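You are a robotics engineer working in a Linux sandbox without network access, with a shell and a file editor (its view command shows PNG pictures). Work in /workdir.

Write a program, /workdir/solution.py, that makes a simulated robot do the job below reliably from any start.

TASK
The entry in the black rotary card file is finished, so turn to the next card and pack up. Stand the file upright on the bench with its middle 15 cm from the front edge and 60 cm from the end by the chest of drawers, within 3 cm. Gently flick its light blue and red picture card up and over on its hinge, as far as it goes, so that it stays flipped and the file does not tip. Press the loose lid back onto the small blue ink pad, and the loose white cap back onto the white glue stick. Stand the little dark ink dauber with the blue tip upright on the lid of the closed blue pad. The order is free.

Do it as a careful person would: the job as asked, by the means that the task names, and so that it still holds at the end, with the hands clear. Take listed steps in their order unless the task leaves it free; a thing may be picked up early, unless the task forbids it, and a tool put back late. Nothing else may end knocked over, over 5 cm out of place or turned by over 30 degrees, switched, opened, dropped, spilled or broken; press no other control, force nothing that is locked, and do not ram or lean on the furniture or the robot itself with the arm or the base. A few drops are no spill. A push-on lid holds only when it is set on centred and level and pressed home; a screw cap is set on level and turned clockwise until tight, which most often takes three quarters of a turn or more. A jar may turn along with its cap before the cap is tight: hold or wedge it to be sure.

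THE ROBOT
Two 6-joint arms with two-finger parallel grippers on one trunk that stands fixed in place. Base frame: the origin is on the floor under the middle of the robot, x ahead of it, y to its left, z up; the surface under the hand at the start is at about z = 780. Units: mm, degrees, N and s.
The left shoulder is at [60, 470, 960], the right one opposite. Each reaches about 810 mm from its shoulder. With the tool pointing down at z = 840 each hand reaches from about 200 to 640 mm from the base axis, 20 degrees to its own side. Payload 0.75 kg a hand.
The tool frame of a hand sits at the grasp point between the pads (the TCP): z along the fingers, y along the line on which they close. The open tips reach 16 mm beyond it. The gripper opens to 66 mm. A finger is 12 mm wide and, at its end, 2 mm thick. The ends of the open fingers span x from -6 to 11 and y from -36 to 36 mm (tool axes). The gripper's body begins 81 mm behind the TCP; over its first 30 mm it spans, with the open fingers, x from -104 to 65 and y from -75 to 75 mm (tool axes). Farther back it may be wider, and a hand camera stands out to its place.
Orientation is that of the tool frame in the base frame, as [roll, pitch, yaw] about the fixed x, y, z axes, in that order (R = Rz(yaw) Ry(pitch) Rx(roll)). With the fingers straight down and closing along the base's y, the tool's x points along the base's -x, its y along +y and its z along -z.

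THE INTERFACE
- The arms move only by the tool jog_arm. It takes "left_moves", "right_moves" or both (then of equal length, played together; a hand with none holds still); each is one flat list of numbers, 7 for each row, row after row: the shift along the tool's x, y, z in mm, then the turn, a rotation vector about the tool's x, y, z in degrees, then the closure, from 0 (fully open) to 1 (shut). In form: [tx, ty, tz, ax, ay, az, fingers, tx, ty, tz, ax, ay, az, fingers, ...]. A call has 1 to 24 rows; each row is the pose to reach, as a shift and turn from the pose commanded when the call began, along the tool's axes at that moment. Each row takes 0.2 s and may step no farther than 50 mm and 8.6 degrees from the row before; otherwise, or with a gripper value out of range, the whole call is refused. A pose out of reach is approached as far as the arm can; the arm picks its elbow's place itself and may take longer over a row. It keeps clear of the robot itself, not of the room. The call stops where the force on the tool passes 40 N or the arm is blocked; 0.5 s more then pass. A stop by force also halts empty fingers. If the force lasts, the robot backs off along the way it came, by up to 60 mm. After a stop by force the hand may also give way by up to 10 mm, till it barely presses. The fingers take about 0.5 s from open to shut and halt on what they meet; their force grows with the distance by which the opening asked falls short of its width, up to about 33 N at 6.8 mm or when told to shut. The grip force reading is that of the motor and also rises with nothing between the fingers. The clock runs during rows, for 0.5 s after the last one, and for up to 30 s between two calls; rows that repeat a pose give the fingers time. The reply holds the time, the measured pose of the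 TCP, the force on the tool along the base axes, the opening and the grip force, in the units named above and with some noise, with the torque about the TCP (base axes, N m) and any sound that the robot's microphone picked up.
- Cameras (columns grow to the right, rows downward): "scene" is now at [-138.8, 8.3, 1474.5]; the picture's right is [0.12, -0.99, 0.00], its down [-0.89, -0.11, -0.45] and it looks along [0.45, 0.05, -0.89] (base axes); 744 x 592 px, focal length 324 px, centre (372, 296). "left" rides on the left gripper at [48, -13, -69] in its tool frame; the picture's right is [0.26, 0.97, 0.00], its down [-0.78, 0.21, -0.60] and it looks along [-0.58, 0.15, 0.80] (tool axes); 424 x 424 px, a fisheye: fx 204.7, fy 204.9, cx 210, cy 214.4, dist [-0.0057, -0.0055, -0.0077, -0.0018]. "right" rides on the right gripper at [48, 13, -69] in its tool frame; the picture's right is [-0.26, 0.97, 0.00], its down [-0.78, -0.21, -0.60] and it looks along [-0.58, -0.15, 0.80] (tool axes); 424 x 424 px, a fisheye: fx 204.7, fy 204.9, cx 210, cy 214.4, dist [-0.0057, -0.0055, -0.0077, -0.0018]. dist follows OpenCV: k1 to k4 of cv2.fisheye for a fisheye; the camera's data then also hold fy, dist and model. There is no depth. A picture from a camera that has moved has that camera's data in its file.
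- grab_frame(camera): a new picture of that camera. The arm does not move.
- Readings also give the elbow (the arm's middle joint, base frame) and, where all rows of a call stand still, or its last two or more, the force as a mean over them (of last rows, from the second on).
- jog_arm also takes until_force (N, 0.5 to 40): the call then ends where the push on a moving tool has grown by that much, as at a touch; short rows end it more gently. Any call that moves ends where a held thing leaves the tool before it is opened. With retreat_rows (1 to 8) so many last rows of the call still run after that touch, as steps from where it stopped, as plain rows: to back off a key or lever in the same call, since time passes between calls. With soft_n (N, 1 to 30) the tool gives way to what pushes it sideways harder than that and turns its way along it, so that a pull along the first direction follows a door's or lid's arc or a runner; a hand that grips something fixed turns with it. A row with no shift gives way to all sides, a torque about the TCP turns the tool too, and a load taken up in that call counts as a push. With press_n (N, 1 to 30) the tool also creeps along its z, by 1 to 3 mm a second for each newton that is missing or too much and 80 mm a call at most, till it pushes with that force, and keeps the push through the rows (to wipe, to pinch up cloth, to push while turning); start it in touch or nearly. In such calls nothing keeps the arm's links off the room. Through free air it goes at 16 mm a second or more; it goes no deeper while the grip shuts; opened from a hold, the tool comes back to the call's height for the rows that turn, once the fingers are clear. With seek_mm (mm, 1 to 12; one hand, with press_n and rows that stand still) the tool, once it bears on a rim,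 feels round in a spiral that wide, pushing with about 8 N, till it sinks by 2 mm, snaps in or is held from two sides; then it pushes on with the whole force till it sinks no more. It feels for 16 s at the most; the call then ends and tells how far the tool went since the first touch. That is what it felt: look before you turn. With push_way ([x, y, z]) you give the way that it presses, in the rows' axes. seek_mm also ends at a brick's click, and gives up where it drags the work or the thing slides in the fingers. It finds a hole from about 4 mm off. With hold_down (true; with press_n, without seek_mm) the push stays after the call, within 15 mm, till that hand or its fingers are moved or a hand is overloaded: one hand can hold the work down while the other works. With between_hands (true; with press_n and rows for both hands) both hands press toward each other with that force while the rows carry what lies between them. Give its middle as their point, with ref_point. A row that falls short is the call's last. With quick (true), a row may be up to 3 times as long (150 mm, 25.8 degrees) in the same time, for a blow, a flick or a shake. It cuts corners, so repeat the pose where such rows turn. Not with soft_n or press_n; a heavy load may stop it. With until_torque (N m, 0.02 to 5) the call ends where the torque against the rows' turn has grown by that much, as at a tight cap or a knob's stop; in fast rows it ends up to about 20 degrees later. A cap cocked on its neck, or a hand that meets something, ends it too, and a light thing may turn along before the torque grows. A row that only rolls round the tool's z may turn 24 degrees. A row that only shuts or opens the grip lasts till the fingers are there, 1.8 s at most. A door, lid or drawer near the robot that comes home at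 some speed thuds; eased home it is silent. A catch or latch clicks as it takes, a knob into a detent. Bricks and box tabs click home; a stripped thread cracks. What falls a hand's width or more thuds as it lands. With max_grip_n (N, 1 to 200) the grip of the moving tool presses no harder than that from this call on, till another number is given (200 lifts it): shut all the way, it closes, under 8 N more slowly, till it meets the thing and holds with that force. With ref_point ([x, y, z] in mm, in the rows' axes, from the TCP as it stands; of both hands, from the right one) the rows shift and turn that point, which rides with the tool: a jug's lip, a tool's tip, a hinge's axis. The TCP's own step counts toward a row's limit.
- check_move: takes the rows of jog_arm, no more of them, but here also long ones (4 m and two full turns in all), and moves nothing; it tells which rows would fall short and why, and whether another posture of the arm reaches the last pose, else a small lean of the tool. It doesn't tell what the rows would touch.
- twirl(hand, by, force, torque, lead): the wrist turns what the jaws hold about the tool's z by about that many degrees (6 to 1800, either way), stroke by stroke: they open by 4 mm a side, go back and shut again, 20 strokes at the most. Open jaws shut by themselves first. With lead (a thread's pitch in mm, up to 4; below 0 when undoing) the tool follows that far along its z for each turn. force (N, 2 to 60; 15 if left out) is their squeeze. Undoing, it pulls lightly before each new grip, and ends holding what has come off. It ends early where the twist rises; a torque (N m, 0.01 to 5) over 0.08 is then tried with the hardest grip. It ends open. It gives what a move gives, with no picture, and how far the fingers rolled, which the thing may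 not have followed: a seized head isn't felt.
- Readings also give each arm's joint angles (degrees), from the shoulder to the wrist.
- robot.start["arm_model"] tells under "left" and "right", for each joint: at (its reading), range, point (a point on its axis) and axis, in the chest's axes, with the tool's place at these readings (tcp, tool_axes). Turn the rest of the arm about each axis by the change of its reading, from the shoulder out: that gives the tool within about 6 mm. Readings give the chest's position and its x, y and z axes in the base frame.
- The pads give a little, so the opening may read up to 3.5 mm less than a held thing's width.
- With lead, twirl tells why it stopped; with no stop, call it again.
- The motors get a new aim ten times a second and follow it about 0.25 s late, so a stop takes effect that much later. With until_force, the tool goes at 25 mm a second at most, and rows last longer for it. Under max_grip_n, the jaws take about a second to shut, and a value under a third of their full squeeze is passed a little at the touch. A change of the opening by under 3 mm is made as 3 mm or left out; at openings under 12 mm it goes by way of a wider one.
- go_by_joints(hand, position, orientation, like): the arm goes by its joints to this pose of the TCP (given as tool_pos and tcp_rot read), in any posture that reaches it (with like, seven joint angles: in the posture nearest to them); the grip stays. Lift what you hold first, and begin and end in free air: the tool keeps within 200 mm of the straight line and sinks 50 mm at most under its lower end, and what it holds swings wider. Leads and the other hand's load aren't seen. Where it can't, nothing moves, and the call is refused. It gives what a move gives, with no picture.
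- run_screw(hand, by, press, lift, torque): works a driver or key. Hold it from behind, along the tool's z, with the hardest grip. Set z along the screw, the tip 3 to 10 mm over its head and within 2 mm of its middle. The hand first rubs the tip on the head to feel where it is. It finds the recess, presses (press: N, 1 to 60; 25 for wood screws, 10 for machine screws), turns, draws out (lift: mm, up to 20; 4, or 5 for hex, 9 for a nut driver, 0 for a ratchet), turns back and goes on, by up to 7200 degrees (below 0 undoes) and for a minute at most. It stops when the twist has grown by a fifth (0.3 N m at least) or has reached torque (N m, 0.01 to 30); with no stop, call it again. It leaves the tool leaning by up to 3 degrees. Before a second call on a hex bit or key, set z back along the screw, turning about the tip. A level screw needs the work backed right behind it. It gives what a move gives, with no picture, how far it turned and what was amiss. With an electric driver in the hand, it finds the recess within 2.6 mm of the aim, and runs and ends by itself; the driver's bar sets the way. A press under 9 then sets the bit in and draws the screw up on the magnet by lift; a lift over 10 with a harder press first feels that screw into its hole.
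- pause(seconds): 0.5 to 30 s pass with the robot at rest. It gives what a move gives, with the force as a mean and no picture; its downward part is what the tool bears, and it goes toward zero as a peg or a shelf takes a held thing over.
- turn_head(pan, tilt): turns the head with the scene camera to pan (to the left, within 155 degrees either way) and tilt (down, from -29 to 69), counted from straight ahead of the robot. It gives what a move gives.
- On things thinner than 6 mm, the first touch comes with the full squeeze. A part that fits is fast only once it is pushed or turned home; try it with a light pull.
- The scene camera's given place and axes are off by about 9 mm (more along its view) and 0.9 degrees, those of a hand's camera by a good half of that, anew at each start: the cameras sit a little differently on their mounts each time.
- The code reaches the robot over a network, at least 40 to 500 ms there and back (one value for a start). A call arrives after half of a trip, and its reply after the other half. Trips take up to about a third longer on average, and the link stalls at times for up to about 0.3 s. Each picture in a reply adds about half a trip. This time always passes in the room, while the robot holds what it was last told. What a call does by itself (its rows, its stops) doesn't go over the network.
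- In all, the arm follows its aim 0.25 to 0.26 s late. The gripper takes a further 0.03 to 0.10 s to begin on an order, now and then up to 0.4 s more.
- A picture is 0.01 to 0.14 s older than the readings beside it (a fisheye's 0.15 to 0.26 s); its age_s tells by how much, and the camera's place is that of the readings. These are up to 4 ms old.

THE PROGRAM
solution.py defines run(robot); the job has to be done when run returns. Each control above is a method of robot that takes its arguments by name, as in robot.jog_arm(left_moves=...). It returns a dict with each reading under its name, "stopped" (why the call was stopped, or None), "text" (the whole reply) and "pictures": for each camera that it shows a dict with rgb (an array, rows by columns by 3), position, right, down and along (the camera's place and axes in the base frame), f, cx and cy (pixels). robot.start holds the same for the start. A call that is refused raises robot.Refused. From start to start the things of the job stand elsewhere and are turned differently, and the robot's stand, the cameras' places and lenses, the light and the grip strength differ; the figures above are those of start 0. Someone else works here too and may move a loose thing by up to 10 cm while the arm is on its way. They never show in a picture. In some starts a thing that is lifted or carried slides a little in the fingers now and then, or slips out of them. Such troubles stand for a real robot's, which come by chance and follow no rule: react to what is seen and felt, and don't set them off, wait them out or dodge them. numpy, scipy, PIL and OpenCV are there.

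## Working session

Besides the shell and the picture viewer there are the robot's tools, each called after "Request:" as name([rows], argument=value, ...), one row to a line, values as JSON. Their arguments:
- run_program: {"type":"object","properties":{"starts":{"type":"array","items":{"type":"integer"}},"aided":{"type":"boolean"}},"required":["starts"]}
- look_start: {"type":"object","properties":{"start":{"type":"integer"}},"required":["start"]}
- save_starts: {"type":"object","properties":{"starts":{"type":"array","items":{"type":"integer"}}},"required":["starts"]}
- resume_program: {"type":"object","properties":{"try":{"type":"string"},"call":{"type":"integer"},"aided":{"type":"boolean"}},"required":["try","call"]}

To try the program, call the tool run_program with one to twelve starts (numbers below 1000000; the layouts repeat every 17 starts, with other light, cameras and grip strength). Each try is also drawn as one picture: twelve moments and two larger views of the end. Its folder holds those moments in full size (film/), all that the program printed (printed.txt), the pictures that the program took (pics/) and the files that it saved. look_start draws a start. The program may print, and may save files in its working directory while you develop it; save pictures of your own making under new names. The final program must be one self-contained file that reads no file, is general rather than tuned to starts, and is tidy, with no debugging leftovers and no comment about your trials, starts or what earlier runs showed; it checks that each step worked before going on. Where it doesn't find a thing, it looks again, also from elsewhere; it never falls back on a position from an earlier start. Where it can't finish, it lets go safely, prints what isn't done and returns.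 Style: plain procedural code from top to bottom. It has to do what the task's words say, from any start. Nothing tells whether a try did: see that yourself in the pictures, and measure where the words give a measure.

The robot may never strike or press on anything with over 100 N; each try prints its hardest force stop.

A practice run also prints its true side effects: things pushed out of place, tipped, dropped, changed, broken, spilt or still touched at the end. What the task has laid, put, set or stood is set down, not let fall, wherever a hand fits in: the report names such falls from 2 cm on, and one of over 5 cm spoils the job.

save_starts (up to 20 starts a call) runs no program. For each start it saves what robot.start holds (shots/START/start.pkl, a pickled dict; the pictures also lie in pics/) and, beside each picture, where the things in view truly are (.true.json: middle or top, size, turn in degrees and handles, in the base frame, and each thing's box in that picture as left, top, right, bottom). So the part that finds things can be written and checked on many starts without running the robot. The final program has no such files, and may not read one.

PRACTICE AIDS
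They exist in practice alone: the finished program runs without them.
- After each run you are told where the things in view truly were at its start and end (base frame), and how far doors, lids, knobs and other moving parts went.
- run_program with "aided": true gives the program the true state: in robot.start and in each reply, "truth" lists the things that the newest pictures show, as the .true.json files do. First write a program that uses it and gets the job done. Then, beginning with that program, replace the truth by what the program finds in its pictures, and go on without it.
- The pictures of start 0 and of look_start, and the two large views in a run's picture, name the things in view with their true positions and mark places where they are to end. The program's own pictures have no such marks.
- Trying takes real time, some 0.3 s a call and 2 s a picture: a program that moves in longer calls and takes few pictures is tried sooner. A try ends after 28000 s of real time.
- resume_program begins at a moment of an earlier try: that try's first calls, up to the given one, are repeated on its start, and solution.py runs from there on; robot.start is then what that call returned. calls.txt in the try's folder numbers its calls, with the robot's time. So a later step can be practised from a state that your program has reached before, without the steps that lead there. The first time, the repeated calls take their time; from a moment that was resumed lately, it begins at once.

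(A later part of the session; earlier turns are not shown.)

Request:
run_program(starts=[17,18,19,20,21,22,23,24,25,26,27,28], aided=true)

```text
start 17: the program ran to its end; ended at 152 s after 73 calls; force stops 0; side effects: none; picture: runs/007_start17/film.png
truly, at the start (base frame, mm): rotary card file middle [454.0, -18.0, 817.0], turned 103.0 degrees; bench front strip top [360.0, 280.0, 780.0], turned -90.0 degrees; front art card middle [471.0, -14.0, 846.0], turned to 0.0 degrees (shut 0.0, open -138.0); blue ink pad middle [528.0, 213.0, 786.0], turned 83.0 degrees; glue stick middle [563.0, -268.0, 833.0], turned -42.0 degrees; blue ink dauber middle [396.0, 367.0, 793.0], turned 31.0 degrees; blue ink pad lid middle [400.0, 220.0, 785.0], turned -90.0 degrees; glue stick cap middle [380.0, -170.0, 797.0], turned -90.0 degrees; back art card middle [419.0, -26.0, 851.0], turned to -0.0 degrees (shut 0.0, open 138.0); card file knob middle [443.0, -20.0, 824.0], turned to -0.0 degrees (shut 0.0, open 360.0); wet wipes pack middle [667.0, -162.0, 788.0], turned -84.0 degrees; manila tag middle [675.0, -365.0, 780.0], turned -94.0 degrees
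truly, at the end (base frame, mm): rotary card file middle [454.0, -18.0, 817.0], turned 103.0 degrees; bench front strip top [360.0, 280.0, 780.0], turned -90.0 degrees; front art card middle [471.0, -14.0, 846.0], turned to 0.0 degrees (shut 0.0, open -138.0); blue ink pad middle [528.0, 213.0, 786.0], turned 83.0 degrees; glue stick middle [563.0, -268.0, 833.0], turned -42.0 degrees; blue ink dauber middle [396.0, 367.0, 793.0], turned 31.0 degrees; blue ink pad lid middle [400.0, 220.0, 785.0], turned -90.0 degrees; black marker middle [553.0, 552.0, 788.0], turned -137.0 degrees; glue stick cap middle [380.0, -170.0, 797.0], turned -90.0 degrees; ochre paint tube cap middle [613.0, 610.0, 799.0], turned 118.0 degrees
truly, parts that move: front art card turns from 0 (shut) to -138 (open) degrees: 0 at the start, 0 to 0 on the way, 0 at the end; back art card turns from 0 (shut) to 138 (open) degrees: -0 at the start, -0 to -0 on the way, -0 at the end; card file knob turns from 0 (shut) to 360 (open) degrees: -0 at the start, -0 to -0 on the way, -0 at the end; punch button slides from 0 (shut) to 4 (open) mm: -0 at the start, -0 to -0 on the way, -0 at the end; water mister pump slides from 0 (shut) to 6 (open) mm: -0 at the start, -0 to -0 on the way, -0 at the end
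glue stick [-0.05 -0.03  0.07  0.07  0.06 -0.21] [-0.3  -0.38 -0.07]
glue stick [-0.03  0.21 -0.36  0.13 -0.06 -0.07] [ 1.23  0.72 -0.16]
glue stick [-0.07 -0.01  0.28  0.11 -0.3   0.02] [ 0.   -0.25 -1.37]
glue stick cap [-0.13 -0.15  0.03 -0.06 -0.35  0.02] [ 1.78 -0.09  1.06]
glue stick cap [ 0.16  0.13 -0.43  0.13  0.19  0.17] [0.07 2.38 0.95]
rotary card file [ 0.12 -0.38  0.3  -0.35 -0.13  0.22] [-0.03  0.28  2.43]
rotary card file [-0.13 -0.23  0.43  0.2  -0.22 -0.32] [-1.06 -0.01  0.02]
rotary card file [ 0.16 -0.03 -0.55 -0.29  0.56 -0.  ] [0.47 0.54 3.26]
blue ink pad [ 0.06 -0.25 -0.37 -0.14  0.41 -0.1 ] [ 0.69 -0.31  4.34]
blue ink pad [ 0.02 -0.1   0.35  0.01 -0.36 -0.12] [-0.22  0.32 -0.82]
blue ink dauber [ 0.1   0.06  0.06 -0.09 -0.24  0.14] [ 0.43  0.27 -0.67]
blue ink dauber [-0.21 -0.15  0.02 -0.02 -0.14 -0.23] [ 0.18 -1.49  0.86]
blue ink pad lid [-0.21 -0.4   0.11 -0.07  0.18 -0.31] [-1.61 -1.09  2.53]
blue ink pad lid [ 0.16 -0.13  0.01 -0.12 -0.14  0.59] [1.11 0.3  0.91]

start 18: the program ran to its end; ended at 168 s after 73 calls; force stops 0; side effects: none; picture: runs/007_start18/film.png
truly, at the start (base frame, mm): rotary card file middle [422.0, 6.0, 817.0], turned -114.0 degrees; bench front strip top [360.0, 330.0, 780.0], turned -90.0 degrees; front art card middle [406.0, 13.0, 846.0], turned to 0.0 degrees (shut 0.0, open -138.0); blue ink pad middle [458.0, 383.0, 786.0], turned -103.0 degrees; glue stick middle [514.0, -95.0, 833.0], turned -175.0 degrees; blue ink dauber middle [457.0, 485.0, 793.0], turned -96.0 degrees; blue ink pad lid middle [400.0, 270.0, 785.0], turned -90.0 degrees; back art card middle [455.0, -9.0, 851.0], turned to -0.0 degrees (shut 0.0, open 138.0); card file knob middle [432.0, 1.0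, 824.0], turned to -0.0 degrees (shut 0.0, open 360.0); glue stick cap middle [380.0, -120.0, 797.0], turned -90.0 degrees; wet wipes pack middle [667.0, -112.0, 788.0], turned -84.0 degrees; bottom tape strip middle [688.0, 313.0, 783.0], turned -90.0 degrees
truly, at the end (base frame, mm): rotary card file middle [422.0, 6.0, 817.0], turned -114.0 degrees; bench front strip top [360.0, 330.0, 780.0], turned -90.0 degrees; front art card middle [406.0, 13.0, 846.0], turned to 0.0 degrees (shut 0.0, open -138.0); blue ink pad middle [458.0, 383.0, 786.0], turned -103.0 degrees; glue stick middle [514.0, -95.0, 833.0], turned -175.0 degrees; blue ink dauber middle [457.0, 485.0, 793.0], turned -96.0 degrees; blue ink pad lid middle [400.0, 270.0, 785.0], turned -90.0 degrees; black marker middle [553.0, 602.0, 788.0], turned -137.0 degrees; glue stick cap middle [380.0, -120.0, 797.0], turned -90.0 degrees
truly, parts that move: front art card turns from 0 (shut) to -138 (open) degrees: 0 at the start, 0 to 0 on the way, 0 at the end; back art card turns from 0 (shut) to 138 (open) degrees: -0 at the start, -0 to -0 on the way, -0 at the end; card file knob turns from 0 (shut) to 360 (open) degrees: -0 at the start, -0 to -0 on the way, -0 at the end; water mister pump slides from 0 (shut) to 6 (open) mm: -0 at the start, -0 to -0 on the way, -0 at the end; punch button slides from 0 (shut) to 4 (open) mm: -0 at the start, -0 to -0 on the way, -0 at the end
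glue stick [-0.03  0.11 -0.33 -0.12  0.34  0.2 ] [ 0.43 -0.48  0.52]
glue stick [ 0.03 -0.4   0.06 -0.03  0.01 -0.01] [-0.17  0.13  3.81]
glue stick [-0.18 -0.1   0.88  0.14 -0.94 -0.25] [ 0.81 -1.13 -3.54]
glue stick cap [ 0.04 -0.35  0.01  0.03 -0.24  0.24] [0.38 1.03 2.92]
glue stick cap [-0.01 -0.31  0.48  0.08 -0.34  0.16] [-0.79 -0.62  0.26]
rotary card file [ 0.04  0.18 -0.05 -0.19 -0.03  0.19] [-0.15 -0.25 -1.6 ]
rotary card file [ 0.14 -0.11  0.16 -0.21 -0.29  0.18] [0.86 0.07 0.37]
rotary card file [ 0.05  0.13 -0.34 -0.14  0.14 -0.04] [ 0.29 -0.4   0.45]
blue ink pad [ 0.09 -0.37  0.41 -0.16 -0.18  0.1 ] [-1.21  0.55  0.88]
blue ink pad [-0.01 -0.11 -0.19  0.24 -0.03 -0.08] [1.67 0.22 1.63]
blue ink dauber [ 0.08 -0.12 -0.07 -0.22  0.21  0.5 ] [-0.09 -0.06  1.2 ]
blue ink dauber [-0.   -0.38  0.02  0.05 -0.18  0.23] [1.18 0.19 2.55]
blue ink pad lid [-0.01  0.03 -0.34  0.11  0.29  0.04] [ 1.05 -0.43  1.3 ]
blue ink pad lid [ 0.29 -0.24  0.05 -0.16 -0.18  0.15] [1.49 0.96 1.45]

start 19: the program ran to its end; ended at 143 s after 66 calls; force stops 0; side effects: none; picture: runs/007_start19/film.png
truly, at the start (base frame, mm): rotary card file middle [566.0, -169.0, 817.0], turned -87.0 degrees; bench front strip top [360.0, 280.0, 780.0], turned -90.0 degrees; front art card middle [548.0, -170.0, 846.0], turned to 0.0 degrees (shut 0.0, open -138.0); blue ink pad middle [520.0, 233.0, 786.0], turned -133.0 degrees; glue stick middle [480.0, -134.0, 833.0], turned -105.0 degrees; blue ink dauber middle [325.0, 281.0, 793.0], turned 46.0 degrees; blue ink pad lid middle [400.0, 220.0, 785.0], turned -90.0 degrees; glue stick cap middle [380.0, -170.0, 797.0], turned -90.0 degrees; back art card middle [602.0, -167.0, 851.0], turned to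 -0.0 degrees (shut 0.0, open 138.0); card file knob middle [577.0, -168.0, 824.0], turned to -0.0 degrees (shut 0.0, open 360.0); wet wipes pack middle [667.0, -162.0, 788.0], turned -84.0 degrees; manila tag middle [675.0, -365.0, 780.0], turned -94.0 degrees
truly, at the end (base frame, mm): rotary card file middle [566.0, -169.0, 817.0], turned -87.0 degrees; bench front strip top [360.0, 280.0, 780.0], turned -90.0 degrees; front art card middle [548.0, -170.0, 846.0], turned to 0.0 degrees (shut 0.0, open -138.0); blue ink pad middle [520.0, 233.0, 786.0], turned -133.0 degrees; glue stick middle [480.0, -134.0, 833.0], turned -105.0 degrees; blue ink dauber middle [325.0, 281.0, 793.0], turned 46.0 degrees; blue ink pad lid middle [400.0, 220.0, 785.0], turned -90.0 degrees; black marker middle [553.0, 552.0, 788.0], turned -137.0 degrees; glue stick cap middle [380.0, -170.0, 797.0], turned -90.0 degrees; ochre paint tube cap middle [613.0, 610.0, 799.0], turned 118.0 degrees
truly, parts that move: front art card turns from 0 (shut) to -138 (open) degrees: 0 at the start, 0 to 0 on the way, 0 at the end; back art card turns from 0 (shut) to 138 (open) degrees: -0 at the start, -0 to -0 on the way, -0 at the end; card file knob turns from 0 (shut) to 360 (open) degrees: -0 at the start, -0 to -0 on the way, -0 at the end; water mister pump slides from 0 (shut) to 6 (open) mm: -0 at the start, -0 to -0 on the way, -0 at the end
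glue stick [ 0.   -0.15 -0.1   0.03 -0.17 -0.19] [0.68 0.65 1.97]
glue stick [-0.16  0.2  -0.05  0.11 -0.41 -0.01] [ 1.89  0.11 -1.62]
glue stick [-0.02 -0.12  0.32 -0.02 -0.66 -0.04] [ 0.97  0.48 -0.58]
glue stick cap [ 0.   -0.22  0.15 -0.03 -0.29 -0.01] [0.35 0.16 1.  ]
glue stick cap [-0.06 -0.05  0.09 -0.04 -0.18 -0.16] [ 0.56 -0.33 -0.07]
blue ink pad [-0.11  0.26 -0.43  0.06  0.18 -0.09] [ 0.5  -1.22 -0.27]
blue ink pad [-0.   -0.16  0.09  0.09 -0.26 -0.09] [ 0.79 -0.13  1.  ]
blue ink dauber [ 0.   -0.13 -0.22  0.22  0.18  0.1 ] [ 1.22 -0.16  1.7 ]
blue ink dauber [-0.    0.19 -0.03  0.11  0.01  0.07] [ 0.01  0.35 -0.98]
blue ink pad lid [-0.02 -0.1  -0.12  0.23  0.07 -0.34] [ 0.84 -0.    1.27]
blue ink pad lid [-0.04 -0.19  0.28 -0.16 -0.35  0.11] [-0.57 -0.52  0.22]

start 20: the program ran to its end; ended at 156 s after 73 calls; force stops 0; side effects: none; picture: runs/007_start20/film.png
truly, at the start (base frame, mm): rotary card file middle [567.0, 73.0, 817.0], turned -7.0 degrees; bench front strip top [410.0, 330.0, 780.0], turned -90.0 degrees; front art card middle [564.0, 55.0, 846.0], turned to 0.0 degrees (shut 0.0, open -138.0); blue ink pad middle [591.0, 250.0, 786.0], turned -85.0 degrees; glue stick middle [492.0, -293.0, 833.0], turned -100.0 degrees; blue ink dauber middle [438.0, 381.0, 793.0], turned -175.0 degrees; blue ink pad lid middle [450.0, 270.0, 785.0], turned -90.0 degrees; glue stick cap middle [430.0, -120.0, 797.0], turned -90.0 degrees; card file knob middle [568.0, 84.0, 824.0], turned to -0.0 degrees (shut 0.0, open 360.0); back art card middle [571.0, 109.0, 851.0], turned to -0.0 degrees (shut 0.0, open 138.0); wet wipes pack middle [717.0, -112.0, 788.0], turned -84.0 degrees
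truly, at the end (base frame, mm): rotary card file middle [567.0, 73.0, 817.0], turned -7.0 degrees; bench front strip top [410.0, 330.0, 780.0], turned -90.0 degrees; front art card middle [564.0, 55.0, 846.0], turned to 0.0 degrees (shut 0.0, open -138.0); blue ink pad middle [591.0, 250.0, 786.0], turned -85.0 degrees; glue stick middle [492.0, -293.0, 833.0], turned -100.0 degrees; blue ink dauber middle [438.0, 381.0, 793.0], turned -175.0 degrees; blue ink pad lid middle [450.0, 270.0, 785.0], turned -90.0 degrees; black marker middle [603.0, 602.0, 788.0], turned -137.0 degrees
truly, parts that move: front art card turns from 0 (shut) to -138 (open) degrees: 0 at the start, 0 to 0 on the way, 0 at the end; card file knob turns from 0 (shut) to 360 (open) degrees: -0 at the start, -0 to -0 on the way, -0 at the end; back art card turns from 0 (shut) to 138 (open) degrees: -0 at the start, -0 to -0 on the way, -0 at the end; water mister pump slides from 0 (shut) to 6 (open) mm: -0 at the start, -0 to -0 on the way, -0 at the end
glue stick [ 0.18 -0.13  0.26 -0.19 -0.24  0.33] [-0.57  0.73 -0.25]
glue stick [-0.01  0.03 -0.06 -0.07 -0.09 -0.04] [ 0.69 -0.08  0.05]
glue stick [ 0.02 -0.01 -0.07 -0.13 -0.17 -0.14] [0.96 0.12 0.4 ]
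glue stick cap [ 0.08 -0.14  0.01 -0.08  0.16  0.19] [-0.6   0.05  1.22]
glue stick cap [-0.06  0.02 -0.31 -0.    0.03  0.02] [1.45 0.59 1.38]
rotary card file [ 0.03 -0.05  0.35 -0.14 -0.5   0.22] [ 0.19 -0.26 -0.97]
rotary card file [ 0.02 -0.6  -0.36 -0.05  0.47 -0.15] [0.16 0.03 8.54]
rotary card file [ 0.04 -0.01 -0.13  0.23  0.09 -0.03] [0.87 0.77 0.87]
blue ink pad [-0.02 -0.14  0.36  0.01 -0.6  -0.18] [ 0.52 -0.45 -0.27]
blue ink pad [-0.01 -0.19  0.4  -0.07 -0.46  0.13] [ 0.19 -0.42 -0.19]
blue ink dauber [-0.03 -0.1  -0.22 -0.05  0.01 -0.1 ] [ 1.33 -0.77  1.66]
blue ink dauber [-0.02 -0.02 -0.02 -0.04 -0.2  -0.12] [ 0.8  -0.44  0.24]
blue ink pad lid [-0.14  0.01 -0.2  -0.08  0.07 -0.09] [ 0.15 -1.61  0.84]
blue ink pad lid [ 0.04 -0.18  0.11 -0.1  -0.18 -0.09] [ 0.29 -0.14  0.9 ]

start 21: the program ran to its end; ended at 164 s after 74 calls; force stops 0; side effects: none; picture: runs/007_start21/film.png
truly, at the start (base frame, mm): rotary card file middle [488.0, -3.0, 817.0], turned -153.0 degrees; bench front strip top [360.0, 330.0, 780.0], turned -90.0 degrees; front art card middle [480.0, 13.0, 846.0], turned to 0.0 degrees (shut 0.0, open -138.0); blue ink pad middle [410.0, 362.0, 786.0], turned 39.0 degrees; glue stick middle [466.0, -153.0, 833.0], turned -77.0 degrees; blue ink dauber middle [445.0, 425.0, 793.0], turned -101.0 degrees; blue ink pad lid middle [400.0, 270.0, 785.0], turned -90.0 degrees; glue stick cap middle [380.0, -120.0, 797.0], turned -90.0 degrees; back art card middle [505.0, -35.0, 851.0], turned to -0.0 degrees (shut 0.0, open 138.0); card file knob middle [494.0, -13.0, 824.0], turned to -0.0 degrees (shut 0.0, open 360.0); wet wipes pack middle [667.0, -112.0, 788.0], turned -84.0 degrees; manila tag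 middle [675.0, -315.0, 780.0], turned -94.0 degrees
truly, at the end (base frame, mm): rotary card file middle [488.0, -3.0, 817.0], turned -153.0 degrees; bench front strip top [360.0, 330.0, 780.0], turned -90.0 degrees; front art card middle [480.0, 13.0, 846.0], turned to 0.0 degrees (shut 0.0, open -138.0); blue ink pad middle [410.0, 362.0, 786.0], turned 39.0 degrees; glue stick middle [466.0, -153.0, 833.0], turned -77.0 degrees; blue ink dauber middle [472.0, 349.0, 793.0], turned -99.0 degrees; blue ink pad lid middle [400.0, 270.0, 785.0], turned -90.0 degrees; black marker middle [553.0, 602.0, 788.0], turned -137.0 degrees; glue stick cap middle [380.0, -120.0, 797.0], turned -90.0 degrees
truly, parts that move: front art card turns from 0 (shut) to -138 (open) degrees: 0 at the start, 0 to 0 on the way, 0 at the end; back art card turns from 0 (shut) to 138 (open) degrees: -0 at the start, -0 to -0 on the way, -0 at the end; card file knob turns from 0 (shut) to 360 (open) degrees: -0 at the start, -0 to -0 on the way, -0 at the end; water mister pump slides from 0 (shut) to 6 (open) mm: -0 at the start, -0 to -0 on the way, -0 at the end
glue stick [ 0.08 -0.43  0.3  -0.13 -0.25 -0.03] [-0.29  0.16  2.39]
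glue stick [ 0.13 -0.06  0.22  0.23 -0.38  0.06] [-0.88  1.83 -0.62]
glue stick [ 0.21  0.29 -0.28 -0.24  0.04  0.34] [ 0.08  1.38 -1.17]
glue stick cap [-0.13 -0.17 -0.23  0.03  0.04  0.07] [1.42 0.05 2.66]
glue stick cap [ 0.22 -0.2   0.21  0.1  -0.05  0.01] [-2.09  0.92  0.59]
rotary card file [-0.   -0.28  0.29  0.04 -0.15 -0.15] [-0.21  0.37  1.38]
rotary card file [-0.07 -0.06  0.27 -0.2  -0.04  0.01] [-1.5  -0.4  -1.04]
rotary card file [ 0.05  0.12  0.18  0.03 -0.33  0.05] [ 0.64  0.26 -2.03]
blue ink pad [ 0.1   0.09 -0.12 -0.15 -0.38  0.07] [ 1.91 -0.4  -0.13]
blue ink pad [-0.13 -0.41  0.15  0.11 -0.22  0.  ] [ 0.39 -0.64  2.05]
blue ink dauber [ 0.06 -0.07 -0.1  -0.08 -0.07  0.43] [0.97 0.01 0.92]
blue ink dauber [-0.01 -0.16  0.3   0.04 -0.14  0.07] [-1.07  0.33 -0.16]
blue ink pad lid [ 0.01 -0.14  0.19 -0.19 -0.39  0.01] [ 0.09 -0.59  0.14]
blue ink pad lid [-0.09 -0.11  0.1   0.17 -0.3  -0.09] [ 0.46 -0.42  0.38]

start 22: the program ran to its end; ended at 151 s after 67 calls; force stops 0; side effects: none; picture: runs/007_start22/film.png
truly, at the start (base frame, mm): rotary card file middle [555.0, -102.0, 817.0], turned 120.0 degrees; bench front strip top [410.0, 280.0, 780.0], turned -90.0 degrees; front art card middle [570.0, -93.0, 846.0], turned to 0.0 degrees (shut 0.0, open -138.0); blue ink pad middle [579.0, 260.0, 786.0], turned -165.0 degrees; glue stick middle [528.0, -221.0, 833.0], turned -118.0 degrees; blue ink dauber middle [516.0, 346.0, 793.0], turned -127.0 degrees; blue ink pad lid middle [450.0, 220.0, 785.0], turned -90.0 degrees; glue stick cap middle [430.0, -170.0, 797.0], turned -90.0 degrees; back art card middle [523.0, -120.0, 851.0], turned to -0.0 degrees (shut 0.0, open 138.0); card file knob middle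 [545.0, -108.0, 824.0], turned to -0.0 degrees (shut 0.0, open 360.0); wet wipes pack middle [717.0, -162.0, 788.0], turned -84.0 degrees; manila tag middle [725.0, -365.0, 780.0], turned -94.0 degrees
truly, at the end (base frame, mm): rotary card file middle [555.0, -102.0, 817.0], turned 120.0 degrees; bench front strip top [410.0, 280.0, 780.0], turned -90.0 degrees; front art card middle [570.0, -93.0, 846.0], turned to 0.0 degrees (shut 0.0, open -138.0); blue ink pad middle [579.0, 260.0, 786.0], turned -165.0 degrees; glue stick middle [528.0, -221.0, 833.0], turned -118.0 degrees; blue ink dauber middle [516.0, 346.0, 793.0], turned -127.0 degrees; blue ink pad lid middle [450.0, 220.0, 785.0], turned -90.0 degrees; glue stick cap middle [430.0, -170.0, 797.0], turned -90.0 degrees; black marker middle [603.0, 552.0, 788.0], turned -137.0 degrees
truly, parts that move: front art card turns from 0 (shut) to -138 (open) degrees: 0 at the start, 0 to 0 on the way, 0 at the end; back art card turns from 0 (shut) to 138 (open) degrees: -0 at the start, -0 to -0 on the way, -0 at the end; card file knob turns from 0 (shut) to 360 (open) degrees: -0 at the start, -0 to -0 on the way, -0 at the end; water mister pump slides from 0 (shut) to 6 (open) mm: -0 at the start, -0 to -0 on the way, -0 at the end
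glue stick [ 0.08  0.39 -0.6  -0.13  0.02 -0.14] [ 1.52  1.11 -0.63]
glue stick [-0.08  0.37 -0.84 -0.05  0.42  0.18] [ 1.86 -0.07  0.92]
glue stick [ 0.11  0.24 -0.22 -0.18 -0.03  0.09] [ 0.63  0.77 -1.05]
glue stick cap [ 0.09 -0.19 -0.1  -0.16  0.06  0.07] [0.18 0.4  2.1 ]
glue stick cap [ 0.08  0.37 -0.36 -0.    0.08 -0.02] [ 0.49  1.29 -1.28]
rotary card file [ 0.04  0.22 -0.75 -0.15  0.56  0.32] [ 0.42 -0.22  1.6 ]
blue ink pad [-0.09 -0.12  0.12  0.02 -0.11 -0.31] [-0.24 -0.85  0.54]
blue ink pad [-0.01  0.22 -0.26  0.   -0.03  0.1 ] [ 0.72 -0.39 -0.9 ]
blue ink dauber [ 0.06  0.   -0.25 -0.02 -0.04 -0.16] [ 1.54 -0.03  1.18]
blue ink dauber [-0.1  -0.04 -0.01  0.06 -0.1  -0.  ] [ 0.28 -0.78  0.38]
blue ink pad lid [ 0.03 -0.09 -0.13  0.03 -0.18  0.13] [ 1.43 -0.61  1.34]
blue ink pad lid [-0.01 -0.08  0.08 -0.02 -0.21  0.12] [ 0.31 -0.32  0.27]

start 23: the program crashed; ended at 111 s after 48 calls; force stops 1, the hardest at 40 N; side effects: none; picture: runs/007_start23/film.png
truly, at the start (base frame, mm): rotary card file middle [458.0, -100.0, 817.0], turned 0.0 degrees; bench front strip top [360.0, 280.0, 780.0], turned -90.0 degrees; front art card middle [458.0, -118.0, 846.0], turned to 0.0 degrees (shut 0.0, open -138.0); blue ink pad middle [473.0, 116.0, 786.0], turned 95.0 degrees; glue stick middle [499.0, -312.0, 833.0], turned 123.0 degrees; blue ink dauber middle [364.0, 306.0, 793.0], turned -86.0 degrees; blue ink pad lid middle [400.0, 220.0, 785.0], turned -90.0 degrees; glue stick cap middle [380.0, -170.0, 797.0], turned -90.0 degrees; back art card middle [458.0, -64.0, 851.0], turned to -0.0 degrees (shut 0.0, open 138.0); card file knob middle [458.0, -89.0, 824.0], turned to -0.0 degrees (shut 0.0, open 360.0);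 wet wipes pack middle [667.0, -161.0, 788.0], turned -84.0 degrees; manila tag middle [675.0, -365.0, 780.0], turned -94.0 degrees; bottom tape strip middle [688.0, 263.0, 783.0], turned -90.0 degrees
truly, at the end (base frame, mm): rotary card file middle [458.0, -100.0, 817.0], turned 0.0 degrees; bench front strip top [360.0, 280.0, 780.0], turned -90.0 degrees; front art card middle [458.0, -118.0, 846.0], turned to 0.0 degrees (shut 0.0, open -138.0); blue ink pad middle [473.0, 116.0, 786.0], turned 95.0 degrees; glue stick middle [499.0, -312.0, 833.0], turned 123.0 degrees; blue ink dauber middle [364.0, 306.0, 793.0], turned -86.0 degrees; blue ink pad lid middle [400.0, 220.0, 785.0], turned -90.0 degrees; back art card middle [458.0, -64.0, 851.0], turned to -0.0 degrees (shut 0.0, open 138.0); card file knob middle [458.0, -89.0, 824.0], turned to -0.0 degrees (shut 0.0, open 360.0); glue stick cap middle [380.0, -170.0, 797.0], turned -90.0 degrees; wet wipes pack middle [667.0, -161.0, 788.0], turned -84.0 degrees; white paper sheet middle [759.0, -70.0, 781.0], its own corners [[691.0, 26.0, 782.0], [711.0, -157.0, 780.0], [829.0, -174.0, 780.0], [805.0, 25.0, 782.0]], 100% lying open; blue roll-off sheet middle [786.0, -69.0, 782.0], its own corners [[671.0, 6.0, 783.0], [704.0, -178.0, 780.0], [772.0, -196.0, 781.0], [868.0, 10.0, 782.0]], 100% lying open; short flat brush middle [771.0, -4.0, 785.0], turned -158.0 degrees; manila tag middle [675.0, -365.0, 780.0], turned -94.0 degrees; stained wipe middle [787.0, -178.0, 780.0], its own corners [[750.0, -118.0, 780.0], [747.0, -221.0, 780.0], [807.0, -227.0, 780.0], [823.0, -134.0, 780.0]], 100% lying open
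truly, parts that move: front art card turns from 0 (shut) to -138 (open) degrees: 0 at the start, 0 to 0 on the way, 0 at the end; back art card turns from 0 (shut) to 138 (open) degrees: -0 at the start, -0 to -0 on the way, -0 at the end; card file knob turns from 0 (shut) to 360 (open) degrees: -0 at the start, -0 to -0 on the way, -0 at the end; water mister pump slides from 0 (shut) to 6 (open) mm: -0 at the start, -0 to -0 on the way, -0 at the end
glue stick [ 0.06 -0.16  0.02 -0.15  0.03 -0.03] [-0.16 -0.02  1.26]
glue stick [ 0.13 -0.21  0.28  0.06 -0.18  0.15] [-1.    0.98  0.31]
glue stick [ 0.04  0.06 -0.   -0.03 -0.12 -0.03] [ 0.29  0.34 -0.44]
glue stick cap [ 0.02 -0.18 -0.02  0.1   0.04  0.06] [-0.16  0.48  1.5 ]
glue stick cap [ 0.14 -0.07  0.16  0.08 -0.23  0.15] [-0.95  0.92 -0.27]
Traceback (most recent call last):
  File "solution.py", line 33, in run
    swing(h,q); pic(h); print(name,W[h]['q']-q,tool(h)[0]-c)
    ~~~~~^^^^^
  File "<string>", line 233, in swing
  File "<string>", line 187, in follow
  File "<string>", line 173, in send
<run_path>.Trouble: the left arm was stopped: stopped in row 3 (left hand): the force on the tool passed its limit at 40 N (the readings are from after the stop); the commanded pose is now the measured one

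start 24: the program ran to its end; ended at 146 s after 73 calls; force stops 0; side effects: none; picture: runs/007_start24/film.png
truly, at the start (base frame, mm): rotary card file middle [478.0, 98.0, 817.0], turned -18.0 degrees; bench front strip top [360.0, 330.0, 780.0], turned -90.0 degrees; front art card middle [472.0, 81.0, 846.0], turned to 0.0 degrees (shut 0.0, open -138.0); blue ink pad middle [510.0, 202.0, 786.0], turned 61.0 degrees; glue stick middle [441.0, -133.0, 833.0], turned -164.0 degrees; blue ink dauber middle [436.0, 371.0, 793.0], turned -22.0 degrees; blue ink pad lid middle [400.0, 270.0, 785.0], turned -90.0 degrees; glue stick cap middle [380.0, -120.0, 797.0], turned -90.0 degrees; back art card middle [489.0, 133.0, 851.0], turned to -0.0 degrees (shut 0.0, open 138.0); card file knob middle [481.0, 109.0, 824.0], turned to -0.0 degrees (shut 0.0, open 360.0); wet wipes pack middle [667.0, -112.0, 788.0], turned -84.0 degrees; bottom tape strip middle [688.0, 313.0, 783.0], turned -90.0 degrees
truly, at the end (base frame, mm): rotary card file middle [478.0, 98.0, 817.0], turned -18.0 degrees; bench front strip top [360.0, 330.0, 780.0], turned -90.0 degrees; front art card middle [472.0, 81.0, 846.0], turned to 0.0 degrees (shut 0.0, open -138.0); blue ink pad middle [510.0, 202.0, 786.0], turned 61.0 degrees; glue stick middle [441.0, -133.0, 833.0], turned -164.0 degrees; blue ink dauber middle [436.0, 371.0, 793.0], turned -22.0 degrees; blue ink pad lid middle [400.0, 270.0, 785.0], turned -90.0 degrees; black marker middle [553.0, 602.0, 788.0], turned -137.0 degrees; back art card middle [489.0, 133.0, 851.0], turned to -0.0 degrees (shut 0.0, open 138.0); glue stick cap middle [380.0, -120.0, 797.0], turned -90.0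 degrees
truly, parts that move: front art card turns from 0 (shut) to -138 (open) degrees: 0 at the start, 0 to 0 on the way, 0 at the end; back art card turns from 0 (shut) to 138 (open) degrees: -0 at the start, -0 to -0 on the way, -0 at the end; card file knob turns from 0 (shut) to 360 (open) degrees: -0 at the start, -0 to -0 on the way, -0 at the end; water mister pump slides from 0 (shut) to 6 (open) mm: -0 at the start, -0 to -0 on the way, -0 at the end
glue stick [ 0.1  -0.18  0.3  -0.07 -0.28  0.14] [-0.52  0.44  0.08]
glue stick [ 0.06 -0.01  0.06  0.08 -0.34  0.15] [ 0.13  1.23 -0.28]
glue stick [ 0.03 -0.14  0.28 -0.07 -0.24 -0.05] [-0.28 -0.2  -0.23]
glue stick cap [-0.04 -0.41  0.67 -0.09 -0.19  0.09] [-1.07 -2.05  0.11]
glue stick cap [ 0.29 -0.18  0.22  0.02 -0.29  0.43] [-1.85  1.7   0.37]
rotary card file [-0.02  0.38 -1.52 -0.09  0.7   0.12] [ 0.89 -1.59  4.08]
rotary card file [ 0.09  0.28  0.24  0.08 -0.44  0.22] [ 1.05  0.65 -3.97]
rotary card file [-0.04 -0.01  0.31  0.03 -0.16 -0.08] [-0.73  0.28 -1.49]
blue ink pad [ 0.18 -0.62  0.61 -0.1  -0.26 -0.14] [-0.13  1.72  2.66]
blue ink pad [ 0.04 -0.12  0.06  0.15 -0.12  0.14] [0.72 0.66 0.82]
blue ink dauber [-0.12 -0.15 -0.05  0.12  0.05 -0.03] [ 0.24 -0.57  1.28]
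blue ink dauber [-0.04 -0.21 -0.22  0.08  0.05 -0.26] [ 1.58 -0.46  2.37]
blue ink pad lid [ 0.01  0.08 -0.24  0.08  0.05 -0.18] [ 1.17 -0.39  0.47]
blue ink pad lid [-0.12 -0.19 -0.03  0.1  -0.05  0.09] [ 0.43 -0.85  1.43]

start 25: the program ran to its end; ended at 169 s after 73 calls; force stops 0; side effects: none; picture: runs/007_start25/film.png
truly, at the start (base frame, mm): rotary card file middle [436.0, -25.0, 817.0], turned 134.0 degrees; bench front strip top [360.0, 330.0, 780.0], turned -90.0 degrees; front art card middle [449.0, -13.0, 846.0], turned to 0.0 degrees (shut 0.0, open -138.0); blue ink pad middle [499.0, 188.0, 786.0], turned 66.0 degrees; glue stick middle [498.0, -304.0, 833.0], turned -40.0 degrees; blue ink dauber middle [448.0, 390.0, 793.0], turned 44.0 degrees; blue ink pad lid middle [400.0, 270.0, 785.0], turned -90.0 degrees; back art card middle [410.0, -50.0, 851.0], turned to -0.0 degrees (shut 0.0, open 138.0); glue stick cap middle [380.0, -120.0, 797.0], turned -90.0 degrees; card file knob middle [428.0, -33.0, 824.0], turned to -0.0 degrees (shut 0.0, open 360.0); wet wipes pack middle [667.0, -111.0, 788.0], turned -84.0 degrees
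truly, at the end (base frame, mm): rotary card file middle [436.0, -25.0, 817.0], turned 134.0 degrees; bench front strip top [360.0, 330.0, 780.0], turned -90.0 degrees; front art card middle [449.0, -13.0, 846.0], turned to 0.0 degrees (shut 0.0, open -138.0); blue ink pad middle [499.0, 188.0, 786.0], turned 66.0 degrees; glue stick middle [498.0, -304.0, 833.0], turned -40.0 degrees; blue ink dauber middle [448.0, 390.0, 793.0], turned 44.0 degrees; blue ink pad lid middle [400.0, 270.0, 785.0], turned -90.0 degrees; black marker middle [553.0, 602.0, 788.0], turned -137.0 degrees; glue stick cap middle [380.0, -120.0, 797.0], turned -90.0 degrees
truly, parts that move: front art card turns from 0 (shut) to -138 (open) degrees: 0 at the start, 0 to 0 on the way, 0 at the end; back art card turns from 0 (shut) to 138 (open) degrees: -0 at the start, -0 to -0 on the way, -0 at the end; card file knob turns from 0 (shut) to 360 (open) degrees: -0 at the start, -0 to -0 on the way, -0 at the end; water mister pump slides from 0 (shut) to 6 (open) mm: -0 at the start, -0 to -0 on the way, -0 at the end
glue stick [ 0.11  0.32 -0.11 -0.12 -0.22  0.4 ] [ 0.98  0.86 -2.13]
glue stick [-0.13  0.02  0.53 -0.02 -0.66 -0.24] [ 0.19 -1.15 -2.84]
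glue stick [-0.14  0.01 -0.04 -0.06  0.12 -0.22] [ 0.25 -1.34  0.11]
glue stick cap [-0.08  0.13 -0.28  0.12 -0.09 -0.01] [1.35 0.89 0.28]
glue stick cap [-0.15  0.01  0.01  0.04  0.14 -0.49] [ 0.48 -1.2  -0.14]
rotary card file [ 0.01 -0.32  0.56 -0.04 -0.47 -0.02] [-0.07  0.04  0.54]
rotary card file [-0.05 -0.16  0.56  0.15 -0.4  -0.26] [-0.48  0.49 -1.38]
rotary card file [-0.07 -0.22 -1.06  0.01  0.91 -0.13] [-0.2  -0.97  7.93]
blue ink pad [ 0.   -0.34  0.25 -0.    0.01 -0.06] [-0.52  0.37  1.95]
blue ink pad [-0.04  0.17 -0.08  0.1  -0.01 -0.2 ] [ 0.08 -0.1  -1.19]
blue ink dauber [ 0.02 -0.   -0.13 -0.11 -0.08  0.25] [ 1.01 -0.44  0.59]
blue ink dauber [-0.01  0.21 -0.31  0.08 -0.28 -0.15] [ 2.6  -0.34 -0.15]
blue ink pad lid [-0.09  0.08 -0.09  0.12 -0.01 -0.26] [ 0.24 -0.55 -0.13]
blue ink pad lid [ 0.23 -0.22  0.17 -0.11 -0.25 -0.04] [0.8  0.99 0.8 ]

start 26: the program ran to its end; ended at 149 s after 74 calls; force stops 0; side effects: none; picture: runs/007_start26/film.png
truly, at the start (base frame, mm): rotary card file middle [528.0, 132.0, 817.0], turned -4.0 degrees; bench front strip top [360.0, 380.0, 780.0], turned -90.0 degrees; front art card middle [527.0, 114.0, 846.0], turned to 0.0 degrees (shut 0.0, open -138.0); blue ink pad middle [538.0, 378.0, 786.0], turned 91.0 degrees; glue stick middle [441.0, -19.0, 833.0], turned 150.0 degrees; blue ink dauber middle [435.0, 441.0, 793.0], turned 6.0 degrees; blue ink pad lid middle [400.0, 320.0, 785.0], turned -90.0 degrees; glue stick cap middle [380.0, -70.0, 797.0], turned -90.0 degrees; card file knob middle [529.0, 143.0, 824.0], turned to -0.0 degrees (shut 0.0, open 360.0); back art card middle [531.0, 168.0, 851.0], turned to -0.0 degrees (shut 0.0, open 138.0); wet wipes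 pack middle [667.0, -61.0, 788.0], turned -84.0 degrees
truly, at the end (base frame, mm): rotary card file middle [528.0, 132.0, 817.0], turned -4.0 degrees; bench front strip top [360.0, 380.0, 780.0], turned -90.0 degrees; front art card middle [527.0, 114.0, 846.0], turned to 0.0 degrees (shut 0.0, open -138.0); blue ink pad middle [538.0, 378.0, 786.0], turned 91.0 degrees; glue stick middle [441.0, -19.0, 833.0], turned 150.0 degrees; blue ink dauber middle [435.0, 441.0, 793.0], turned 6.0 degrees; blue ink pad lid middle [400.0, 320.0, 785.0], turned -90.0 degrees; back art card middle [531.0, 168.0, 851.0], turned to -0.0 degrees (shut 0.0, open 138.0); black marker middle [553.0, 652.0, 788.0], turned -137.0 degrees
truly, parts that move: front art card turns from 0 (shut) to -138 (open) degrees: 0 at the start, 0 to 0 on the way, 0 at the end; card file knob turns from 0 (shut) to 360 (open) degrees: -0 at the start, -0 to -0 on the way, -0 at the end; back art card turns from 0 (shut) to 138 (open) degrees: -0 at the start, -0 to -0 on the way, -0 at the end; water mister pump slides from 0 (shut) to 6 (open) mm: -0 at the start, -0 to -0 on the way, -0 at the end
glue stick [ 0.01 -0.14 -0.08  0.08  0.26  0.36] [-0.66 -0.15  1.69]
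glue stick [ 0.09  0.37 -0.71 -0.07  0.09  0.27] [0.63 1.87 0.22]
glue stick [ 0.02  0.12 -0.13  0.01 -0.22 -0.02] [ 0.58  1.04 -0.32]
glue stick cap [ 0.   -0.28  0.05 -0.03  0.04  0.08] [-0.05 -0.19  2.35]
glue stick cap [ 0.13  0.32 -0.41 -0.11 -0.22  0.11] [ 0.77  2.36 -0.83]
rotary card file [-0.09 -0.02 -0.27  0.12  0.24 -0.07] [-0.22 -0.49  1.63]
rotary card file [-0.    0.04  0.38 -0.25 -0.32 -0.02] [-0.92 -0.43 -2.43]
rotary card file [ 0.09  0.19  0.13 -0.07 -0.17  0.17] [ 0.25  0.58 -2.58]
blue ink pad [ 0.07 -0.05  0.14 -0.17 -0.15  0.09] [-0.12  0.12 -0.21]
blue ink pad [ 0.09 -0.11  0.3  -0.1  -0.3   0.05] [-0.37  0.52 -0.43]
blue ink dauber [-0.04  0.1  -0.33 -0.08  0.29  0.05] [ 0.84 -0.59  0.75]
blue ink dauber [ 0.03 -0.22  0.24  0.   -0.34  0.04] [0.04 0.22 0.45]
blue ink pad lid [-0.11  0.01 -0.11  0.05  0.13 -0.04] [-0.03 -0.65  0.43]
blue ink pad lid [ 0.2  -0.04  0.08 -0.2  -0.14  0.22] [ 0.34  0.71 -0.08]

start 27: the program ran to its end; ended at 153 s after 74 calls; force stops 0; side effects: none; picture: runs/007_start27/film.png
truly, at the start (base frame, mm): rotary card file middle [473.0, 23.0, 817.0], turned -30.0 degrees; bench front strip top [360.0, 280.0, 780.0], turned -90.0 degrees; front art card middle [464.0, 8.0, 846.0], turned to 0.0 degrees (shut 0.0, open -138.0); blue ink pad middle [531.0, 189.0, 786.0], turned 23.0 degrees; glue stick middle [512.0, -350.0, 833.0], turned 177.0 degrees; blue ink dauber middle [364.0, 293.0, 793.0], turned 79.0 degrees; blue ink pad lid middle [400.0, 220.0, 785.0], turned -90.0 degrees; back art card middle [491.0, 55.0, 851.0], turned to -0.0 degrees (shut 0.0, open 138.0); card file knob middle [479.0, 33.0, 824.0], turned to -0.0 degrees (shut 0.0, open 360.0); glue stick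 cap middle [380.0, -170.0, 797.0], turned -90.0 degrees
truly, at the end (base frame, mm): rotary card file middle [473.0, 23.0, 817.0], turned -30.0 degrees; bench front strip top [360.0, 280.0, 780.0], turned -90.0 degrees; front art card middle [464.0, 8.0, 846.0], turned to 0.0 degrees (shut 0.0, open -138.0); blue ink pad middle [531.0, 189.0, 786.0], turned 23.0 degrees; glue stick middle [512.0, -350.0, 833.0], turned 177.0 degrees; blue ink dauber middle [364.0, 293.0, 793.0], turned 79.0 degrees; blue ink pad lid middle [400.0, 220.0, 785.0], turned -90.0 degrees; black marker middle [553.0, 552.0, 788.0], turned -137.0 degrees; glue stick cap middle [380.0, -170.0, 797.0], turned -90.0 degrees; ochre paint tube cap middle [613.0, 610.0, 799.0], turned 118.0 degrees
truly, parts that move: front art card turns from 0 (shut) to -138 (open) degrees: 0 at the start, 0 to 0 on the way, 0 at the end; back art card turns from 0 (shut) to 138 (open) degrees: -0 at the start, -0 to -0 on the way, -0 at the end; card file knob turns from 0 (shut) to 360 (open) degrees: -0 at the start, -0 to -0 on the way, -0 at the end; water mister pump slides from 0 (shut) to 6 (open) mm: -0 at the start, -0 to -0 on the way, -0 at the end
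glue stick [-0.19  0.04  0.26  0.03 -0.49 -0.2 ] [ 0.85 -1.4  -1.72]
glue stick [ 0.08 -0.06  0.12 -0.03 -0.3   0.13] [ 0.36  0.67 -0.09]
glue stick [ 0.04  0.04 -0.1  -0.2  -0.13  0.39] [ 0.99 -0.07  0.23]
glue stick cap [-0.04  0.19 -0.74 -0.06  0.22  0.16] [2.75 1.69 2.  ]
glue stick cap [ 0.27 -0.28  0.43 -0.18 -0.41  0.45] [-1.54  0.61  0.19]
rotary card file [ 0.   -0.16  0.35  0.09 -0.27 -0.05] [ 0.07  0.41 -0.14]
rotary card file [-0.07  0.17  0.27 -0.06 -0.28 -0.16] [-0.72 -0.58 -3.19]
rotary card file [-0.03 -0.19  1.05  0.1  -0.85 -0.41] [-0.64  0.67 -3.61]
blue ink pad [-0.05 -0.35 -0.39  0.09  0.51 -0.06] [ 0.31 -0.47  5.42]
blue ink pad [-0.02  0.25  0.04 -0.02 -0.03  0.17] [-0.64  0.04 -2.55]
blue ink dauber [ 0.03 -0.22  0.12  0.15 -0.22  0.12] [0.61 0.32 0.88]
blue ink dauber [-0.22 -0.07  0.05  0.09 -0.15 -0.25] [-0.27 -1.15  0.24]
blue ink pad lid [ 0.02 -0.17  0.42  0.04 -0.23 -0.08] [-1.03  1.12 -0.64]
blue ink pad lid [-0.14 -0.23  0.17 -0.04 -0.23 -0.2 ] [-0.59 -1.06  0.93]

start 28: the program ran to its end; ended at 142 s after 69 calls; force stops 0; side effects: none; picture: runs/007_start28/film.png
truly, at the start (base frame, mm): rotary card file middle [543.0, -97.0, 817.0], turned -23.0 degrees; bench front strip top [360.0, 280.0, 780.0], turned -90.0 degrees; front art card middle [536.0, -114.0, 846.0], turned to 0.0 degrees (shut 0.0, open -138.0); blue ink pad middle [555.0, 280.0, 786.0], turned -175.0 degrees; glue stick middle [436.0, -322.0, 833.0], turned -105.0 degrees; blue ink dauber middle [463.0, 366.0, 793.0], turned -8.0 degrees; blue ink pad lid middle [400.0, 220.0, 785.0], turned -90.0 degrees; glue stick cap middle [380.0, -170.0, 797.0], turned -90.0 degrees; back art card middle [557.0, -64.0, 851.0], turned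 to -0.0 degrees (shut 0.0, open 138.0); card file knob middle [548.0, -87.0, 824.0], turned to -0.0 degrees (shut 0.0, open 360.0)
truly, at the end (base frame, mm): rotary card file middle [543.0, -97.0, 817.0], turned -23.0 degrees; bench front strip top [360.0, 280.0, 780.0], turned -90.0 degrees; front art card middle [536.0, -114.0, 846.0], turned to 0.0 degrees (shut 0.0, open -138.0); blue ink pad middle [555.0, 280.0, 786.0], turned -175.0 degrees; glue stick middle [436.0, -322.0, 833.0], turned -105.0 degrees; blue ink dauber middle [463.0, 366.0, 793.0], turned -8.0 degrees; blue ink pad lid middle [400.0, 220.0, 785.0], turned -90.0 degrees; black marker middle [553.0, 552.0, 788.0], turned -137.0 degrees; glue stick cap middle [380.0, -170.0, 797.0], turned -90.0 degrees; ochre paint tube cap middle [613.0, 610.0, 799.0], turned 118.0 degrees
truly, parts that move: front art card turns from 0 (shut) to -138 (open) degrees: 0 at the start, 0 to 0 on the way, 0 at the end; back art card turns from 0 (shut) to 138 (open) degrees: -0 at the start, -0 to -0 on the way, -0 at the end; card file knob turns from 0 (shut) to 360 (open) degrees: -0 at the start, -0 to -0 on the way, -0 at the end; water mister pump slides from 0 (shut) to 6 (open) mm: -0 at the start, -0 to -0 on the way, -0 at the end
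glue stick [-0.02 -0.05  0.07  0.01 -0.07  0.12] [-0.05 -0.16  0.02]
glue stick [-0.03  0.05 -0.13 -0.08 -0.15  0.09] [ 1.28 -0.03  0.28]
glue stick [ 0.    0.12 -0.04 -0.02 -0.07  0.14] [ 0.4   0.09 -0.59]
glue stick cap [ 0.1  -0.25  0.07 -0.13  0.01  0.25] [-0.29  0.24  1.67]
glue stick cap [-0.12  0.44 -0.45  0.02 -0.1  -0.11] [ 2.28  0.95 -1.3 ]
rotary card file [-0.01 -0.33  0.35  0.32 -0.07 -0.19] [0.04 0.74 1.65]
blue ink pad [-0.03  0.12 -0.35  0.09 -0.07 -0.07] [ 1.58 -0.62  0.64]
blue ink pad [-0.03  0.17 -0.46 -0.02  0.16  0.1 ] [ 1.23 -0.86  0.72]
blue ink dauber [ 0.02 -0.11 -0.36  0.01  0.01 -0.06] [ 2.25 -0.45  2.49]
blue ink dauber [ 0.06 -0.09 -0.01 -0.09 -0.13  0.27] [ 0.72 -0.    0.74]
blue ink pad lid [ 0.11 -0.16 -0.06  0.01 -0.12  0.2 ] [ 1.36 -0.01  1.5 ]
blue ink pad lid [-0.02 -0.15 -0.06 -0.05 -0.28 -0.14] [ 1.21 -1.2   1.41]
```

```bash
cd /workdir; ls runs; free -m
```

```text
002_start0
003_start10
004_start20
004_start23
004_start25
004_start32
005_start20
005_start23
005_start25
006_start20
006_start23
007_start17
007_start18
007_start19
007_start20
007_start21
007_start22
007_start23
007_start24
007_start25
007_start26
007_start27
007_start28
               total        used        free      shared  buff/cache   available
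Mem:            3984         355        3289          13         564        3629
Swap:              0           0           0
```

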